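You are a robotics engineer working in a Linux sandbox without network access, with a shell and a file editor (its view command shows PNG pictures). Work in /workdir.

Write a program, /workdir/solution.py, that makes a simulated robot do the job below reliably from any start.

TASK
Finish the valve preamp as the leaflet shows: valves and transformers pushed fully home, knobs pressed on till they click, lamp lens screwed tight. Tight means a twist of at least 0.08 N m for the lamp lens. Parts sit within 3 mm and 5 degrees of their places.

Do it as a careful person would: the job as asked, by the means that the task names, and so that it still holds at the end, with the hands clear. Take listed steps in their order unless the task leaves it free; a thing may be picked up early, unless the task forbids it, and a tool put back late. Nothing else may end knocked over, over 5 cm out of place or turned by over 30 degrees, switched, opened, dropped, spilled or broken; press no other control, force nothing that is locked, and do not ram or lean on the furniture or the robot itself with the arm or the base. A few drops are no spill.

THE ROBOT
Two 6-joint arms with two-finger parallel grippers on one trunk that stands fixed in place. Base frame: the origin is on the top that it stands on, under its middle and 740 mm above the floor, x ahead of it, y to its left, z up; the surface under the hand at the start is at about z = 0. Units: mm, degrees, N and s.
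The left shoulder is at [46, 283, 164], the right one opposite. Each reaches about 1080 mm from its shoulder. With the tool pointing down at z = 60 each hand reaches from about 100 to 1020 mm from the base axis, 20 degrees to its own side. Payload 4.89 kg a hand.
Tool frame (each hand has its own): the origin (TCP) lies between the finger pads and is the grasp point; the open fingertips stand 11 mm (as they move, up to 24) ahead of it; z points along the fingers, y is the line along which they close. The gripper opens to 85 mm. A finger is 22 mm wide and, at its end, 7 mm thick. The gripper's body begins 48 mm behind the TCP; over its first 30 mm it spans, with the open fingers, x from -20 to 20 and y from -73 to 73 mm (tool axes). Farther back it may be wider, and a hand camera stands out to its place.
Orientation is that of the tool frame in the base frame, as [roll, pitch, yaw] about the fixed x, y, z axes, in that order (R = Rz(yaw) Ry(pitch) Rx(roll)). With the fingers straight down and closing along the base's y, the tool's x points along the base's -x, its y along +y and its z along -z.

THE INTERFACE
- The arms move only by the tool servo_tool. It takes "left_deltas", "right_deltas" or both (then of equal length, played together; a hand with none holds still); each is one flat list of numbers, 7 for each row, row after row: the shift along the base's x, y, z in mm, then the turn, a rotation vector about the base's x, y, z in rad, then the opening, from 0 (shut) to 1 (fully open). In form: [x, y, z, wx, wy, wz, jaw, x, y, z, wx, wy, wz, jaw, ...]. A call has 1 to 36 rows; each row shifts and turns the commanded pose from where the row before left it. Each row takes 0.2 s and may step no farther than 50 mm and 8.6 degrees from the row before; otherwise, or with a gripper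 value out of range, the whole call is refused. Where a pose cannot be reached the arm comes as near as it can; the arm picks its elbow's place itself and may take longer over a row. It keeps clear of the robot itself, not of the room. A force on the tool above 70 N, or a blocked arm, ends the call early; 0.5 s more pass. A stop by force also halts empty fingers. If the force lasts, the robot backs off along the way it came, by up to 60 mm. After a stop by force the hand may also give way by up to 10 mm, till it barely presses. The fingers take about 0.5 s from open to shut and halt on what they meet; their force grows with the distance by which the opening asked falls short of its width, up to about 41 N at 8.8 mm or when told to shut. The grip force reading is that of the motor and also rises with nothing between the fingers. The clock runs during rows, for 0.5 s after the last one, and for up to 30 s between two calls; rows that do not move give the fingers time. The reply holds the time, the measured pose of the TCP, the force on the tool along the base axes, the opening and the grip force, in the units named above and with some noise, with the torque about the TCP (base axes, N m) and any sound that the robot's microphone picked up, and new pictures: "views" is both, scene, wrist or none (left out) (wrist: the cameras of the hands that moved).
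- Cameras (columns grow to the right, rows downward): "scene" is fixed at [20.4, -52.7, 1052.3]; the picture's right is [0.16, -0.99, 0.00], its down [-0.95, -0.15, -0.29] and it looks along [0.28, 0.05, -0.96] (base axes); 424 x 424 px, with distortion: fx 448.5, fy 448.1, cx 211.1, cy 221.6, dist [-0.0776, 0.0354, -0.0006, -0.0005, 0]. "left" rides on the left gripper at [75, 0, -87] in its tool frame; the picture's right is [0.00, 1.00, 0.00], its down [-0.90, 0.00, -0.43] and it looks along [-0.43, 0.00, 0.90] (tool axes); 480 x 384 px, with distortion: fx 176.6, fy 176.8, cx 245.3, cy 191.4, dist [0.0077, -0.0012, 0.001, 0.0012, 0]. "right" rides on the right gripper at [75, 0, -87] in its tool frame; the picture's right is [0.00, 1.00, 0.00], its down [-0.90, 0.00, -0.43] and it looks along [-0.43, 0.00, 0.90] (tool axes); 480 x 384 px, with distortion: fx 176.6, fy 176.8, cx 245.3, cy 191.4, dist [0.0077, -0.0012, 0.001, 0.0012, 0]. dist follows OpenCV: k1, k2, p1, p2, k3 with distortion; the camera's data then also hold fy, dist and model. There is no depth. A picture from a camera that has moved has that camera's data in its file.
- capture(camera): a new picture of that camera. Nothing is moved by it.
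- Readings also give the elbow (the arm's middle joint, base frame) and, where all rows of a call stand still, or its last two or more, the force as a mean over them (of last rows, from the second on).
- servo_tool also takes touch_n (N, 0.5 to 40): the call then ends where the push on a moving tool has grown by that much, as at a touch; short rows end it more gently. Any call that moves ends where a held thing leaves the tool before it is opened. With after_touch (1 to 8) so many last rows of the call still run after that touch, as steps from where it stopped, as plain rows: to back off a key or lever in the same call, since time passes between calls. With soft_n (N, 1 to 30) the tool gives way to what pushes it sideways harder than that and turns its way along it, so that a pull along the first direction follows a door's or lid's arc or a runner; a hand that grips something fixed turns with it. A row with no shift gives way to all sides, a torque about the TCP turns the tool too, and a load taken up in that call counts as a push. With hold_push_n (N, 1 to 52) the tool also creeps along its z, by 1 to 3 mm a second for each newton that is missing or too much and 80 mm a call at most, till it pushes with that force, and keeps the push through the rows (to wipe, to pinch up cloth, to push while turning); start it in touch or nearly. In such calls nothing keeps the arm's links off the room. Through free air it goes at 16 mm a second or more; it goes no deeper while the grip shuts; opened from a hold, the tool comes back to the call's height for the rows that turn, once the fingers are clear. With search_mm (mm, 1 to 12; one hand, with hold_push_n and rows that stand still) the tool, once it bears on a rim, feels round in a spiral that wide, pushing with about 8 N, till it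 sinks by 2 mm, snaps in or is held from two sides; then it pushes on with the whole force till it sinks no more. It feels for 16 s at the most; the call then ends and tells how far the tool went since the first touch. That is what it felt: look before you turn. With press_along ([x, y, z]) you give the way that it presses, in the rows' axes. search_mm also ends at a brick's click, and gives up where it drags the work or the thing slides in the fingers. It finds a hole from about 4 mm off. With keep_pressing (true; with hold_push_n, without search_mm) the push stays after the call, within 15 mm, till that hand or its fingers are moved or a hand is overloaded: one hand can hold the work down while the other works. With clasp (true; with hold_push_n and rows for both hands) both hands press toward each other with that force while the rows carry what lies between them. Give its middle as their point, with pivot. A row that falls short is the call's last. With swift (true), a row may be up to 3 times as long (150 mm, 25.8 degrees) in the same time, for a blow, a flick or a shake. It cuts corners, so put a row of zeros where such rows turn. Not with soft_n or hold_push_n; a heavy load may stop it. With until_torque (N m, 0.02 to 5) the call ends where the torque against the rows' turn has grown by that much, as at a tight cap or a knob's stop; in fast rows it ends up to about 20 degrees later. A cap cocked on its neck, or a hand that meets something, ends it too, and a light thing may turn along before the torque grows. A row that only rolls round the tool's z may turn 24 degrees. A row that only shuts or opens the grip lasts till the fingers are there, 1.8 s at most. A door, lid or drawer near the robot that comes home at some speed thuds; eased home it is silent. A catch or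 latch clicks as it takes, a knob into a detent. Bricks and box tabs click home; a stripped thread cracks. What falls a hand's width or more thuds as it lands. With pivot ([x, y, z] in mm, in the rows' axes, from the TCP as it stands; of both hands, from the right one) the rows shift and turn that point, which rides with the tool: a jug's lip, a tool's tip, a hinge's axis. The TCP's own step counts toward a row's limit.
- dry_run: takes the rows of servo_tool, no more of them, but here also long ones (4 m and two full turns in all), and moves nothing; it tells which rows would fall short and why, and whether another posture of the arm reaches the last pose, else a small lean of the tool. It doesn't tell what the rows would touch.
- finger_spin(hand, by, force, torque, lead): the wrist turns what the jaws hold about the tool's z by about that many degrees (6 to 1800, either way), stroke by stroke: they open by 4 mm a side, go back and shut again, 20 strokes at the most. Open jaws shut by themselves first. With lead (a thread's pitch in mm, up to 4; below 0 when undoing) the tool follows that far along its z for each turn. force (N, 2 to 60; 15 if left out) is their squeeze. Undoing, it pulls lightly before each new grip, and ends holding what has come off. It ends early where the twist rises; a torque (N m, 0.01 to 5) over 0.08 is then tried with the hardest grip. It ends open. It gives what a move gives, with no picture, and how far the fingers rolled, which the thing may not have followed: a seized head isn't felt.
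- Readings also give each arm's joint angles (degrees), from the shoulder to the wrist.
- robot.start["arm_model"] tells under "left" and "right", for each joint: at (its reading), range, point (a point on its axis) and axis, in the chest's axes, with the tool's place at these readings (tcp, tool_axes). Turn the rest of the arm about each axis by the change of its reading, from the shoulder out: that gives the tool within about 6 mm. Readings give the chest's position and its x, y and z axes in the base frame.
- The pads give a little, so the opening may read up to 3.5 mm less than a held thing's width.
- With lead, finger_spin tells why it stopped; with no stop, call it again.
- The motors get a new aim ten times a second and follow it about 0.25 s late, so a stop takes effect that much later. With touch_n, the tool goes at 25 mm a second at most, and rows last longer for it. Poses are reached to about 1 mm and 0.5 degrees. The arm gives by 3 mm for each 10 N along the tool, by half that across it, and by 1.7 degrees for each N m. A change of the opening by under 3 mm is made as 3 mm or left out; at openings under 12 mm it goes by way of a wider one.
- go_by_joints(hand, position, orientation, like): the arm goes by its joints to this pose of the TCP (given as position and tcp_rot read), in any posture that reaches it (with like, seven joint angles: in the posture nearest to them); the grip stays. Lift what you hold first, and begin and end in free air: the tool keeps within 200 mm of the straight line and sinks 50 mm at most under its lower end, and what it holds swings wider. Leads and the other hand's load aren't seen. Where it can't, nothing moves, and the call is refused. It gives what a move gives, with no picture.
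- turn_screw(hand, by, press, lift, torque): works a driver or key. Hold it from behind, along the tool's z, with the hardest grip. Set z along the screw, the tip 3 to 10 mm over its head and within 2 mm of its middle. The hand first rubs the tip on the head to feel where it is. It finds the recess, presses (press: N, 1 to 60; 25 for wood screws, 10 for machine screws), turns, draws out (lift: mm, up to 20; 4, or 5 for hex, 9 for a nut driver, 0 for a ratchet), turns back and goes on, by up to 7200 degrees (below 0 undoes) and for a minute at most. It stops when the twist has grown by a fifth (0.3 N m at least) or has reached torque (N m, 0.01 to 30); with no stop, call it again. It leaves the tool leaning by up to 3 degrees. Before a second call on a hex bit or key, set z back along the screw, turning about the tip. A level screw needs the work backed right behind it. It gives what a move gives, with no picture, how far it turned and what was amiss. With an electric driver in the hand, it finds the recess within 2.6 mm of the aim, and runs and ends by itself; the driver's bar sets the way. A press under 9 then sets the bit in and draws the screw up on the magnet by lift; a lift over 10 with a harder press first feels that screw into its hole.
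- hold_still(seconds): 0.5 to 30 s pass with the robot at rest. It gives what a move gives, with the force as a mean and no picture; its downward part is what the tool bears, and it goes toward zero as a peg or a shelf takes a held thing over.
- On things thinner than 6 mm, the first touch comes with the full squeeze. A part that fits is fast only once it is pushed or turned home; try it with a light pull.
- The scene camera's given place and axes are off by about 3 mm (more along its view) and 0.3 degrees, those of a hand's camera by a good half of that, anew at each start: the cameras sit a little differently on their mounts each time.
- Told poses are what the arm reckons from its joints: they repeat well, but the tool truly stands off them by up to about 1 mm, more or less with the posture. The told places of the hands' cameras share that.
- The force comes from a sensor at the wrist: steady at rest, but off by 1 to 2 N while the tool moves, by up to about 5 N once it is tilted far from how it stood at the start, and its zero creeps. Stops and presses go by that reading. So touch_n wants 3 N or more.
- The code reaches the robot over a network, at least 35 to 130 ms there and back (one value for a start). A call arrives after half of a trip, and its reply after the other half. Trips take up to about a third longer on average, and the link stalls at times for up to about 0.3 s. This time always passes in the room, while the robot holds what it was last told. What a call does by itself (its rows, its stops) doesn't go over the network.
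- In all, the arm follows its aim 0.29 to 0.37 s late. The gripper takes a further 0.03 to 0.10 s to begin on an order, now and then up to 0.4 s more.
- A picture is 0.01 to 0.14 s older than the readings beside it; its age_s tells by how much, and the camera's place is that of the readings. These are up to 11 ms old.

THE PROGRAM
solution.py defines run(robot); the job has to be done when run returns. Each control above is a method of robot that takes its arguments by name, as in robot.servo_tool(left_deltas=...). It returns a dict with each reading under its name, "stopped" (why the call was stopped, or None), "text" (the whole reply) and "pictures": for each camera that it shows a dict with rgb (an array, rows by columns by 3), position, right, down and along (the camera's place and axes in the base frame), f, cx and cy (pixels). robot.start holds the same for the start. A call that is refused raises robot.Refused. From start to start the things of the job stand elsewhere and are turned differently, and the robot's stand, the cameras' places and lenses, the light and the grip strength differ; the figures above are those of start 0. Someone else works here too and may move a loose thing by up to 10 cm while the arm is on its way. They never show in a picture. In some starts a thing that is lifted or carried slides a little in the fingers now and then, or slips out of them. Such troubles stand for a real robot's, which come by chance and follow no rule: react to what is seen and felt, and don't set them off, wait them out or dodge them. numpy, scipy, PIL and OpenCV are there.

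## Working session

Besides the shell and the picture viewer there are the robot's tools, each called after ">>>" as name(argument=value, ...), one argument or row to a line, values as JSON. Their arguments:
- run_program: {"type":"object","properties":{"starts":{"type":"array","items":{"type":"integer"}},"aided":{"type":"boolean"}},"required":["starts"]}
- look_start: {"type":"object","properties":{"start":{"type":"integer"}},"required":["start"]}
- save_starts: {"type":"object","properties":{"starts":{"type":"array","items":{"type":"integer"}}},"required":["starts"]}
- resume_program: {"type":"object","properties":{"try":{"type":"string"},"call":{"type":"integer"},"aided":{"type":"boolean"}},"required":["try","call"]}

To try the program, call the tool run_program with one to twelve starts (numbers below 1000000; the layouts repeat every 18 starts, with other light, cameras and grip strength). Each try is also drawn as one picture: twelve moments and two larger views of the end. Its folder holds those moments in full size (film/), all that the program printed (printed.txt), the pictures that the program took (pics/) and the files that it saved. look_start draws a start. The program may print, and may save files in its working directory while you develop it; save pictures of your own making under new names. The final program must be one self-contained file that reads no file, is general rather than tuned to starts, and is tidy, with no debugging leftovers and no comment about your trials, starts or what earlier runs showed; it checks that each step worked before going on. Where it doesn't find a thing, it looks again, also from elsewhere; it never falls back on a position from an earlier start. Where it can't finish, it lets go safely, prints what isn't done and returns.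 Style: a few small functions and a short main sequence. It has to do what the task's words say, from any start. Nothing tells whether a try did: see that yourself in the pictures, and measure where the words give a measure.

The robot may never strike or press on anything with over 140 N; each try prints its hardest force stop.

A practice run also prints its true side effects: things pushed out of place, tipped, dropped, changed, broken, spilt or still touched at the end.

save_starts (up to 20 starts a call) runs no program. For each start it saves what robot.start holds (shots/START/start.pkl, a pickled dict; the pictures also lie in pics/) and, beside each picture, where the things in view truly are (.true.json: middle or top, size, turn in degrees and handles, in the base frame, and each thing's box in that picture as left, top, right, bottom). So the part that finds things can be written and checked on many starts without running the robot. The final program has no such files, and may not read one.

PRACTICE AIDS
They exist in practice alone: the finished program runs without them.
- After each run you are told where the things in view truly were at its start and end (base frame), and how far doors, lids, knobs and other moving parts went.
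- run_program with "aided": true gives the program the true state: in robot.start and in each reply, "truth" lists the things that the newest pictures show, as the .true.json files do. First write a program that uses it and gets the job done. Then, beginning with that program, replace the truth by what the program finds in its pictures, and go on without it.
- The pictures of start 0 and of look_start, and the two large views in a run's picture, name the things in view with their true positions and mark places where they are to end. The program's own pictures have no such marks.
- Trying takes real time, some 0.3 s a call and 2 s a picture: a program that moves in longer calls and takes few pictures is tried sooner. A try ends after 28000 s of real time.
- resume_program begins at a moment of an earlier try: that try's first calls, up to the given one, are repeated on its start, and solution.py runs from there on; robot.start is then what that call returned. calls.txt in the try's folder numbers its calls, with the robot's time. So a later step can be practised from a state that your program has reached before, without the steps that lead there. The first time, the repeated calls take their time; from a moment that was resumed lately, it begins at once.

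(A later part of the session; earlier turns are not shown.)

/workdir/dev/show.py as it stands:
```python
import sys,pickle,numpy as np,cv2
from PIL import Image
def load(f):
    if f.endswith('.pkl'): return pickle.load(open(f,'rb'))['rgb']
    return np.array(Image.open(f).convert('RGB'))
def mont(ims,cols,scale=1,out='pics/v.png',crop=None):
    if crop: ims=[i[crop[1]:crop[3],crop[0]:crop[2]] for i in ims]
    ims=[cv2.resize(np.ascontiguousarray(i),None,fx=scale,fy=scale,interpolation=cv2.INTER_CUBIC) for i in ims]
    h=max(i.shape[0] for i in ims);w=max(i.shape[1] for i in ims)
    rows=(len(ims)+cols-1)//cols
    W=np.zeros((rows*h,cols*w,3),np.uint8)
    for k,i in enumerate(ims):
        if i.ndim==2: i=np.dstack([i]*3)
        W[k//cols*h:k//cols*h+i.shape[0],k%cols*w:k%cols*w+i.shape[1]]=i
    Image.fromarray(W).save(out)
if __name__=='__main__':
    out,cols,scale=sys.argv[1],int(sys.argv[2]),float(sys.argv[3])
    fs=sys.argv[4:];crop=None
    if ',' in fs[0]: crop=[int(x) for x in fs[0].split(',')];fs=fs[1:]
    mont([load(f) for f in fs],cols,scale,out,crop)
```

```bash
cd /workdir && cat dev/off.py dev/exp_head.py dev/e2.py dev/t_fit.py
```

```text
import sys,pickle,time; sys.path.insert(0,'/workdir/dev')
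from lib import *
from show import mont
np.set_printoptions(precision=2,suppress=True,linewidth=160)
SETS=[0,1,3,4,6,7,8,9,10,12,13,15,16,17]
class FakeArm:
    def __init__(s,side): s.side=side; s.offset=np.zeros(3); s.hand_eye=np.zeros(6)
def mkview(arms,p):
    a=arms[p['side']]; a.p=p['p']+a.offset; a.R=p['R']; a.width=p['width']; v=View(a,p); v.rgb=p['rgb']; v.part=p.get('part'); return v
def loadset(n,kinds=('survey','cal','close'),cal=True,colours=True):
    D=pickle.load(open(f'/workdir/data/set{n}.pkl','rb')); arms={s:FakeArm(s) for s in ('left','right')}
    if cal:
        C=pickle.load(open(f'/workdir/data/cal{n}.pkl','rb')); D['chassis']=Placed(*C['chassis'])
        for s in arms: arms[s].hand_eye,arms[s].offset,arms[s].table_colour=C[s]
    for k in kinds:
        D[k]=[mkview(arms,p) for p in D[k]]
        if cal and colours:
            for v in D[k]: v.sort_colours()
    D['arms']=arms
    return D
import pickle
np.set_printoptions(precision=2, suppress=True)
DOWN = np.diag([-1.0, 1.0, -1.0])
def st(a, r=None, tag=''):
    extra = [l for l in r['text'].split('\n') if not l.startswith(('left', 'right', 'chest', 'time_s'))] if r else ''
    print(tag, a.p, 'F', a.force, 'w', a.width, extra)
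def truth(robot, *names):
    r = robot.capture(camera='scene')
    return [t for t in r.get('truth', []) if any(n in t['name'] for n in names)]
def goto(a, p, R, h=None):
    p = np.array(p, float); h = max(a.p[2], p[2], h or 0)
    up = lambda q: np.r_[q[:2], h]
    a.follow(a.swing((up(a.p), a.R), (up(p), R)) + [(p, R)])
def park0(a):
    p = np.r_[(a.base + 430 * heading(a.sign * 55.0))[:2], 380]
    goto(a, p, a.rolled(p, -Z, 0))
def snap(a, name=None):
    r = a.robot.capture(camera=a.side)
    pic = dict(r['pictures'][a.side], p=a.p, R=a.R, width=a.width, side=a.side)
    if name: pickle.dump(pic, open(name + '.pkl', 'wb'))
    return pic, r.get('truth', [])
def aimed(arm, target, height, roll, z=-Z):
    """pose whose camera axis hits target"""
    p = np.array(target, float) + Z * height
    for _ in range(4):
        R = arm.rolled(p, z, roll); along = R @ np.array([-0.43, 0, 0.903])
        cam = np.array(target) - along * (height / -along[2])
        p = cam - R @ CAMERA_MOUNT
    return p, R
def run(robot):
    L, R = Arm(robot, 'left'), Arm(robot, 'right')
    D = dict(survey=[], cal=[], close=[]); T = []
    def take(a, kind, **k):
        pic, tr = snap(a); D[kind].append(dict(pic, **k))
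        for t in tr:
            if 'size' in t and not any(u['name'] == t['name'] and np.allclose(u['centre'], t['centre'], atol=4) for u in T): T.append(t)
    def go(a, p, Rm, h=290):
        p = np.array(p, float)
        if a.links(p, Rm) is None: return False
        h = max(a.p[2], p[2], h); up = lambda q: np.r_[q[:2], h]
        path = a.swing((up(a.p), a.R), (up(p), Rm)) + [(p, Rm)]
        if not a.can_follow(path): print('no', a.side, p); return False
        a.follow(path); return True
    for a, b in ((R, L), (L, R)):
        park0(b)
        for x, ys in ((640, (340, 200, 60)), (500, (60, 200, 340)), (360, (340, 200, 60)), (220, (60, 200)), (140, (130,))):
            for y in ys:
                if go(a, (x, a.sign * y, 290), DOWN): take(a, 'survey')
    c = np.array([t for t in T if 'chassis' in t['name']][0]['centre']) + (20, 0, 0)
    parts = [t for t in T if any(k in t['name'] for k in ('valve', 'transformer', 'knob', 'lens')) and 'rack' not in t['name']]
    for a, b in ((L, R), (R, L)):
        park0(b)
        for dy, roll, z in ((0, -135, -Z), (50, -45, -Z), (-50, 45, -Z), (0, 135, -Z), (-30, 0, unit(-Z + .45 * X)), (30, 0, unit(-Z + .45 * Y * -a.sign))):
            if go(a, *aimed(a, c + dy * Y, 200, roll, z), h=0): take(a, 'cal')
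        for t in parts:
            q = np.array(t['centre'])
            if (q[1] > -40) != (a is L): continue
            first = True
            for roll in (-120, 0, 120):
                if go(a, *aimed(a, q, 190 if q[0] < 590 else 230, roll), h=250 if first else 0): take(a, 'close', part=t['centre']); first = False
    D['truth'] = T
    pickle.dump(D, open('set.pkl', 'wb')); print(len(T), len(parts), [len(D[k]) for k in D])
from off import *
def kind_of(t):
    n=t['name']
    return dict(tall=TALL,short=SHORT,metal=METAL,control=KNOB,lamp=LENS).get(n.split()[0]) or (n.startswith('transformer') and (RED if t['size'][2]<60 else BLUE)) or None
def draw(v,shape,pos,ax,half=55,scale=2.2):
    uv=v.project(pos); im=cv2.getRectSubPix(np.clip(np.exp(v.log)-10,0,255).astype(np.uint8),(2*half+1,2*half+1),(float(uv[0]),float(uv[1])))
    im=cv2.resize(im,None,fx=scale,fy=scale,interpolation=cv2.INTER_CUBIC); im=np.clip(255*(im/max(60,np.percentile(im,99.5)))**.7,0,255).astype(np.uint8)
    for p in v.project(pos+outline(shape,pos,ax,v).mean(0)@ax.T):
        q=np.round((p-uv+half+.5)*scale-.5).astype(int)
        if 0<=q.min() and q.max()<len(im): im[q[1],q[0]]=(0,255,0)
    return im
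if __name__=='__main__':
  out={};ims=[]
  for n in SETS:
    D=loadset(n,('close',)); seen=[]
    for t in D['truth']:
        k=kind_of(t); vs=[v for v in D['close'] if v.part==t['centre']]
        if not k or len(vs)<2: continue
        c=np.array(t['centre']); t0=time.time()
        if t['tilt']>45:
            A=np.array([frame(heading(h*1.0)*np.sin(np.radians(t['tilt']))+Z*np.cos(np.radians(t['tilt'])),Z) for h in range(0,360,5)])
            ax=A[colour_match(k.fine,np.tile(c,(len(A),1)),A,vs).argmax()]
        else: ax=np.eye(3)
        opts=[ax]+([frame(ax[:,2]*(-1,-1,1),Z)] if t['tilt']>45 and k is METAL else [])
        p,ax,cs,es=max((refine(k.fine,c+np.random.randn(3)*1.5,a,vs,(3,3,3,6,6,0)) for a in opts),key=lambda r:r[3]+.2*r[2])
        out.setdefault(n,[]).append((k.name,t['centre'],t['tilt'],p,ax,cs,es))
        if n==7 or n==3: ims.append(draw(vs[0],k.fine,p,ax))
  pickle.dump(out,open('data/poses.pkl','wb')); mont(ims,8,0.95); print('t',time.time()-t0)
  for name in sorted({r[0] for n in out for r in out[n]}):
    rows=[r for n in out for r in out[n] if r[0]==name]
    e=np.array([[*(r[3]-r[1]),(r[3]-r[1])@r[4][:,2],angle(r[4][:,2],Z)-r[2],r[5],r[6]] for r in rows])
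    print(name,len(e),'med',np.median(e,0),'sd',e.std(0)[:5],'min',e.min(0)[5:],'bad',(np.abs(e[:,:3]).max(1)>2.5).sum())
```

View /workdir/start0/pics/000_scene.png

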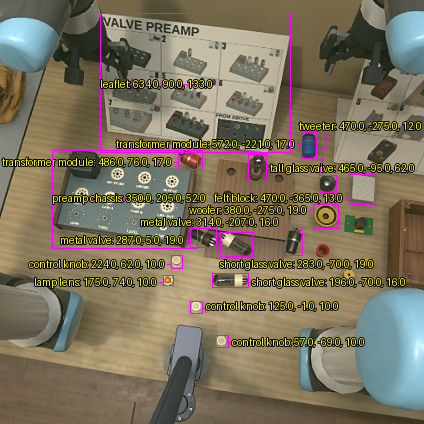

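```bash
cd /workdir && cat truths.py dev/show.py dev/t_cal.py dev/mosaic.py; python3 -c "
import pickle
for n in (0,3):
    D=pickle.load(open(f'data/set{n}.pkl','rb'))
    for t in D['truth']: print({k:v for k,v in t.items() if k not in ('box','boxes')})
    print()
"
```

```text
import json,pickle,sys
for i in range(18):
    seen={}
    for c in ['scene','left','right']:
        for t in json.load(open(f'shots/{i}/pics/000_{c}.true.json'))['things']:
            seen[(t['name'],tuple(t['centre']))]=t
    s=pickle.load(open(f'shots/{i}/start.pkl','rb'))
    print('---',i,s['left_position'],s['right_position'],s['pictures']['scene']['position'],round(s['pictures']['left']['f']),round(s['pictures']['right']['f']),s['pictures']['left']['rgb'].shape, s['pictures']['scene']['f'])
    for k in sorted(seen):
        t=seen[k]
        if t['name'] in('tweeter','woofer','felt block','leaflet') and i>1: continue
        print('  ',t['name'][:12],[int(x) for x in t['centre']],int(t['size'][2]),int(t['yaw']),t['tilt'],{a:b for a,b in t.items() if a not in('name','centre','size','yaw','tilt','foot_top_z','box')} or '',end=';')
    print()
import sys,pickle,numpy as np,cv2
from PIL import Image
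def load(f):
    if f.endswith('.pkl'): return pickle.load(open(f,'rb'))['rgb']
    return np.array(Image.open(f).convert('RGB'))
def mont(ims,cols,scale=1,out='pics/v.png',crop=None):
    if crop: ims=[i[crop[1]:crop[3],crop[0]:crop[2]] for i in ims]
    ims=[cv2.resize(np.ascontiguousarray(i),None,fx=scale,fy=scale,interpolation=cv2.INTER_CUBIC) for i in ims]
    h=max(i.shape[0] for i in ims);w=max(i.shape[1] for i in ims)
    rows=(len(ims)+cols-1)//cols
    W=np.zeros((rows*h,cols*w,3),np.uint8)
    for k,i in enumerate(ims):
        if i.ndim==2: i=np.dstack([i]*3)
        W[k//cols*h:k//cols*h+i.shape[0],k%cols*w:k%cols*w+i.shape[1]]=i
    Image.fromarray(W).save(out)
if __name__=='__main__':
    out,cols,scale=sys.argv[1],int(sys.argv[2]),float(sys.argv[3])
    fs=sys.argv[4:];crop=None
    if ',' in fs[0]: crop=[int(x) for x in fs[0].split(',')];fs=fs[1:]
    mont([load(f) for f in fs],cols,scale,out,crop)
from off import *
for n in SETS:
    D=loadset(n,('survey','cal'),False); t=time.time()
    T=[x for x in D['truth'] if 'chassis' in x['name']][0]['centre']
    sc,ch=find_deck(D['survey'],Placed(np.array([350.,0,0]),0.),bare_deck(),400); t1=time.time()-t
    out={}; s=f'{n} score {sc:.2f} {ch.position[:2]-T[:2]} {ch.yaw:.2f} {t1:.1f}s'
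    for side in ('left','right'):
        he,c=calibrate([v for v in D['cal'] if v.arm.side==side],ch)
        tc=table_colour([v for v in D['survey'] if v.arm.side==side])
        out[side]=(he,np.r_[T[:2],0]-c.position,tc); s+=f'\n   {side} {he} {c.position-np.r_[T[:2],0]} {c.yaw:.2f} n={calibrate.info[0]} rms {calibrate.info[1]:.2f} table {tc}'
    out['chassis']=(np.r_[T[:2],0.],0.)
    print(s); pickle.dump(out,open(f'data/cal{n}.pkl','wb'))
import sys; sys.path.insert(0,'dev')
from cam import *
from show import *
def mosaic(n,z=16,res=1.0):
    D=pickle.load(open(f'data/survey{n}.pkl','rb'))
    X,Y=np.meshgrid(np.arange(730,-30,-res),np.arange(300,-320,-res),indexing='ij')
    best=np.full(X.shape,1e9);out=np.zeros(X.shape+(3,),np.uint8)
    for p in D['pics']:
        v=View(p); im=v.ortho(-30,730,-320,300,z,res); uv=v.px(np.stack([X,Y,np.full_like(X,z)],-1))
        d=np.hypot(X-v.c[0],Y-v.c[1]); d[(uv[...,1]>215)|(uv[...,1]<1)]=1e9
        m=d<best; out[m]=im[m]; best[m]=d[m]
    return out
if __name__=='__main__':
    for k in range(3): mont([mosaic(n) for n in range(6*k,6*k+6)],3,1,f'pics/m{k}.png')
    D=pickle.load(open('data/survey0.pkl','rb'))
    for t in D['truth']:
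        if 'valve' not in t['name'] or 'rack' in t['name']: print(t['name'],t['centre'],t['size'])
{'name': 'tall glass valve', 'centre': [465.0, -95.0, 62.0], 'size': [43.0, 43.0, 112.0], 'yaw': -90.0, 'tilt': 0, 'foot_top_z': [6.0, 118.0]}
{'name': 'short glass valve', 'centre': [283.0, -70.0, 19.0], 'size': [32.0, 32.0, 84.0], 'yaw': 169.0, 'tilt': 92, 'foot_top_z': [0.0, 39.0]}
{'name': 'short glass valve', 'centre': [196.0, -70.0, 16.0], 'size': [32.0, 32.0, 84.0], 'yaw': -170.0, 'tilt': 92, 'foot_top_z': [-8.0, 39.0]}
{'name': 'transformer module', 'centre': [486.0, 76.0, 17.0], 'size': [35.0, 35.0, 58.0], 'yaw': -110.0, 'tilt': 90, 'foot_top_z': [0.0, 35.0]}
{'name': 'metal valve', 'centre': [287.0, 5.0, 19.0], 'size': [32.0, 32.0, 66.0], 'yaw': 118.0, 'tilt': 102, 'foot_top_z': [-7.0, 44.0]}
{'name': 'metal valve', 'centre': [314.0, -207.0, 16.0], 'size': [32.0, 32.0, 66.0], 'yaw': -160.0, 'tilt': 95, 'foot_top_z': [-4.0, 36.0]}
{'name': 'transformer module', 'centre': [572.0, -221.0, 17.0], 'size': [35.0, 35.0, 68.0], 'yaw': -176.0, 'tilt': 90, 'foot_top_z': [0.0, 35.0]}
{'name': 'control knob', 'centre': [125.0, -1.0, 10.0], 'size': [27.0, 26.0, 20.0], 'yaw': 14.0, 'tilt': 0, 'foot_top_z': [0.0, 20.0]}
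{'name': 'control knob', 'centre': [224.0, 62.0, 10.0], 'size': [27.0, 26.0, 20.0], 'yaw': 69.0, 'tilt': 0, 'foot_top_z': [0.0, 20.0]}
{'name': 'control knob', 'centre': [57.0, -69.0, 10.0], 'size': [27.0, 26.0, 20.0], 'yaw': 136.0, 'tilt': 0, 'foot_top_z': [0.0, 20.0]}
{'name': 'lamp lens', 'centre': [175.0, 74.0, 10.0], 'size': [22.0, 22.0, 20.0], 'yaw': -156.0, 'tilt': 0, 'foot_top_z': [0.0, 20.0]}
{'name': 'leaflet', 'centre': [634.0, -500.0, 133.0], 'size': [420.0, 193.0, 265.0], 'yaw': -90.0, 'tilt': 0, 'foot_top_z': [0.0, 265.0]}
{'name': 'felt block', 'centre': [470.0, -365.0, 13.0], 'size': [56.0, 66.0, 26.0], 'yaw': -90.0, 'tilt': 0, 'foot_top_z': [0.0, 26.0]}
{'name': 'tweeter', 'centre': [470.0, -275.0, 12.0], 'size': [42.0, 42.0, 24.0], 'yaw': -90.0, 'tilt': 0, 'foot_top_z': [0.0, 24.0]}
{'name': 'woofer', 'centre': [380.0, -275.0, 19.0], 'size': [58.0, 58.0, 38.0], 'yaw': -90.0, 'tilt': 0, 'foot_top_z': [0.0, 38.0]}
{'name': 'crossover board', 'centre': [380.0, -365.0, 14.0], 'size': [70.0, 44.0, 28.0], 'yaw': -90.0, 'tilt': 0, 'foot_top_z': [0.0, 28.0]}
{'name': 'leaflet', 'centre': [634.0, 90.0, 133.0], 'size': [420.0, 193.0, 265.0], 'yaw': -90.0, 'tilt': 0, 'foot_top_z': [0.0, 265.0]}
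{'name': 'valve rack', 'centre': [370.0, -95.0, 10.0], 'size': [190.0, 250.0, 20.0], 'yaw': -90.0, 'tilt': 0, 'foot_top_z': [0.0, 20.0]}
{'name': 'port tube', 'centre': [295.0, -275.0, 18.0], 'size': [31.0, 31.0, 36.0], 'yaw': -90.0, 'tilt': 0, 'foot_top_z': [0.0, 36.0]}
{'name': 'thumb nut', 'centre': [285.0, -390.0, 7.0], 'size': [25.0, 25.0, 14.0], 'yaw': 90.0, 'tilt': 0, 'foot_top_z': [0.0, 14.0]}
{'name': 'preamp chassis', 'centre': [350.0, 205.0, 52.0], 'size': [314.0, 184.0, 104.0], 'yaw': -90.0, 'tilt': 0, 'foot_top_z': [0.0, 104.0]}
{'name': 'thumb nut', 'centre': [250.0, -345.0, 7.0], 'size': [25.0, 25.0, 14.0], 'yaw': 90.0, 'tilt': 0, 'foot_top_z': [0.0, 14.0]}
{'name': 'baffle board', 'centre': [390.0, -670.0, 27.0], 'size': [124.0, 196.0, 9.0], 'yaw': -90.0, 'tilt': 0, 'foot_top_z': [22.0, 31.0]}
{'name': 'baffle rest', 'centre': [369.0, -670.0, 11.0], 'size': [100.0, 121.0, 22.0], 'yaw': -90.0, 'tilt': 0, 'foot_top_z': [0.0, 22.0]}
{'name': 'speaker cabinet', 'centre': [341.0, -500.0, 50.0], 'size': [124.0, 208.0, 99.0], 'yaw': -90.0, 'tilt': 0, 'foot_top_z': [0.0, 99.0]}

{'name': 'tall glass valve', 'centre': [328.0, -41.0, 40.0], 'size': [43.0, 43.0, 112.0], 'yaw': -39.0, 'tilt': 82, 'foot_top_z': [2.0, 78.0]}
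{'name': 'short glass valve', 'centre': [284.0, -163.0, 19.0], 'size': [32.0, 32.0, 84.0], 'yaw': -170.0, 'tilt': 92, 'foot_top_z': [-1.0, 39.0]}
{'name': 'short glass valve', 'centre': [431.0, 27.0, 16.0], 'size': [32.0, 32.0, 84.0], 'yaw': 74.0, 'tilt': 92, 'foot_top_z': [-5.0, 36.0]}
{'name': 'transformer module', 'centre': [491.0, 40.0, 17.0], 'size': [35.0, 35.0, 58.0], 'yaw': 106.0, 'tilt': 90, 'foot_top_z': [0.0, 35.0]}
{'name': 'metal valve', 'centre': [280.0, -23.0, 20.0], 'size': [32.0, 32.0, 66.0], 'yaw': -171.0, 'tilt': 95, 'foot_top_z': [-6.0, 45.0]}
{'name': 'metal valve', 'centre': [127.0, -78.0, 16.0], 'size': [32.0, 32.0, 66.0], 'yaw': -95.0, 'tilt': 95, 'foot_top_z': [-4.0, 36.0]}
{'name': 'transformer module', 'centre': [465.0, -155.0, 40.0], 'size': [35.0, 35.0, 68.0], 'yaw': -90.0, 'tilt': 0, 'foot_top_z': [6.0, 74.0]}
{'name': 'control knob', 'centre': [160.0, -175.0, 10.0], 'size': [27.0, 26.0, 20.0], 'yaw': 157.0, 'tilt': 0, 'foot_top_z': [0.0, 20.0]}
{'name': 'control knob', 'centre': [149.0, -232.0, 10.0], 'size': [27.0, 26.0, 20.0], 'yaw': 76.0, 'tilt': 0, 'foot_top_z': [0.0, 20.0]}
{'name': 'control knob', 'centre': [616.0, -166.0, 10.0], 'size': [27.0, 26.0, 20.0], 'yaw': -90.0, 'tilt': 0, 'foot_top_z': [0.0, 20.0]}
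{'name': 'lamp lens', 'centre': [530.0, -223.0, 10.0], 'size': [22.0, 22.0, 20.0], 'yaw': -127.0, 'tilt': 0, 'foot_top_z': [0.0, 20.0]}
{'name': 'leaflet', 'centre': [634.0, -500.0, 133.0], 'size': [420.0, 193.0, 265.0], 'yaw': -90.0, 'tilt': 0, 'foot_top_z': [0.0, 265.0]}
{'name': 'felt block', 'centre': [470.0, -365.0, 13.0], 'size': [56.0, 66.0, 26.0], 'yaw': -90.0, 'tilt': 0, 'foot_top_z': [0.0, 26.0]}
{'name': 'tweeter', 'centre': [470.0, -275.0, 12.0], 'size': [42.0, 42.0, 24.0], 'yaw': -90.0, 'tilt': 0, 'foot_top_z': [0.0, 24.0]}
{'name': 'woofer', 'centre': [380.0, -275.0, 19.0], 'size': [58.0, 58.0, 38.0], 'yaw': -90.0, 'tilt': 0, 'foot_top_z': [0.0, 38.0]}
{'name': 'crossover board', 'centre': [380.0, -365.0, 14.0], 'size': [70.0, 44.0, 28.0], 'yaw': -90.0, 'tilt': 0, 'foot_top_z': [0.0, 28.0]}
{'name': 'leaflet', 'centre': [628.0, 91.0, 133.0], 'size': [420.0, 193.0, 265.0], 'yaw': -90.0, 'tilt': 0, 'foot_top_z': [0.0, 265.0]}
{'name': 'valve rack', 'centre': [370.0, -95.0, 10.0], 'size': [190.0, 250.0, 20.0], 'yaw': -90.0, 'tilt': 0, 'foot_top_z': [0.0, 20.0]}
{'name': 'port tube', 'centre': [295.0, -275.0, 18.0], 'size': [31.0, 31.0, 36.0], 'yaw': -90.0, 'tilt': 0, 'foot_top_z': [0.0, 36.0]}
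{'name': 'thumb nut', 'centre': [285.0, -390.0, 7.0], 'size': [25.0, 25.0, 14.0], 'yaw': 90.0, 'tilt': 0, 'foot_top_z': [0.0, 14.0]}
{'name': 'preamp chassis', 'centre': [350.0, 205.0, 52.0], 'size': [314.0, 184.0, 104.0], 'yaw': -90.0, 'tilt': 0, 'foot_top_z': [0.0, 104.0]}
{'name': 'thumb nut', 'centre': [250.0, -345.0, 7.0], 'size': [25.0, 25.0, 14.0], 'yaw': 90.0, 'tilt': 0, 'foot_top_z': [0.0, 14.0]}
{'name': 'baffle board', 'centre': [390.0, -670.0, 27.0], 'size': [124.0, 196.0, 9.0], 'yaw': -90.0, 'tilt': 0, 'foot_top_z': [22.0, 31.0]}
{'name': 'baffle rest', 'centre': [369.0, -670.0, 11.0], 'size': [100.0, 121.0, 22.0], 'yaw': -90.0, 'tilt': 0, 'foot_top_z': [0.0, 22.0]}
{'name': 'speaker cabinet', 'centre': [341.0, -500.0, 50.0], 'size': [124.0, 208.0, 99.0], 'yaw': -90.0, 'tilt': 0, 'foot_top_z': [0.0, 99.0]}
{'name': 'leaflet', 'centre': [614.0, 57.0, 152.0], 'size': [420.0, 193.0, 265.0], 'yaw': -72.0, 'tilt': 8, 'foot_top_z': [0.0, 305.0]}
{'name': 'short glass valve', 'centre': [427.0, 21.0, 16.0], 'size': [32.0, 32.0, 84.0], 'yaw': -87.0, 'tilt': 92, 'foot_top_z': [-4.0, 35.0]}
{'name': 'transformer module', 'centre': [483.0, 38.0, 17.0], 'size': [35.0, 35.0, 58.0], 'yaw': -163.0, 'tilt': 90, 'foot_top_z': [-6.0, 41.0]}
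```

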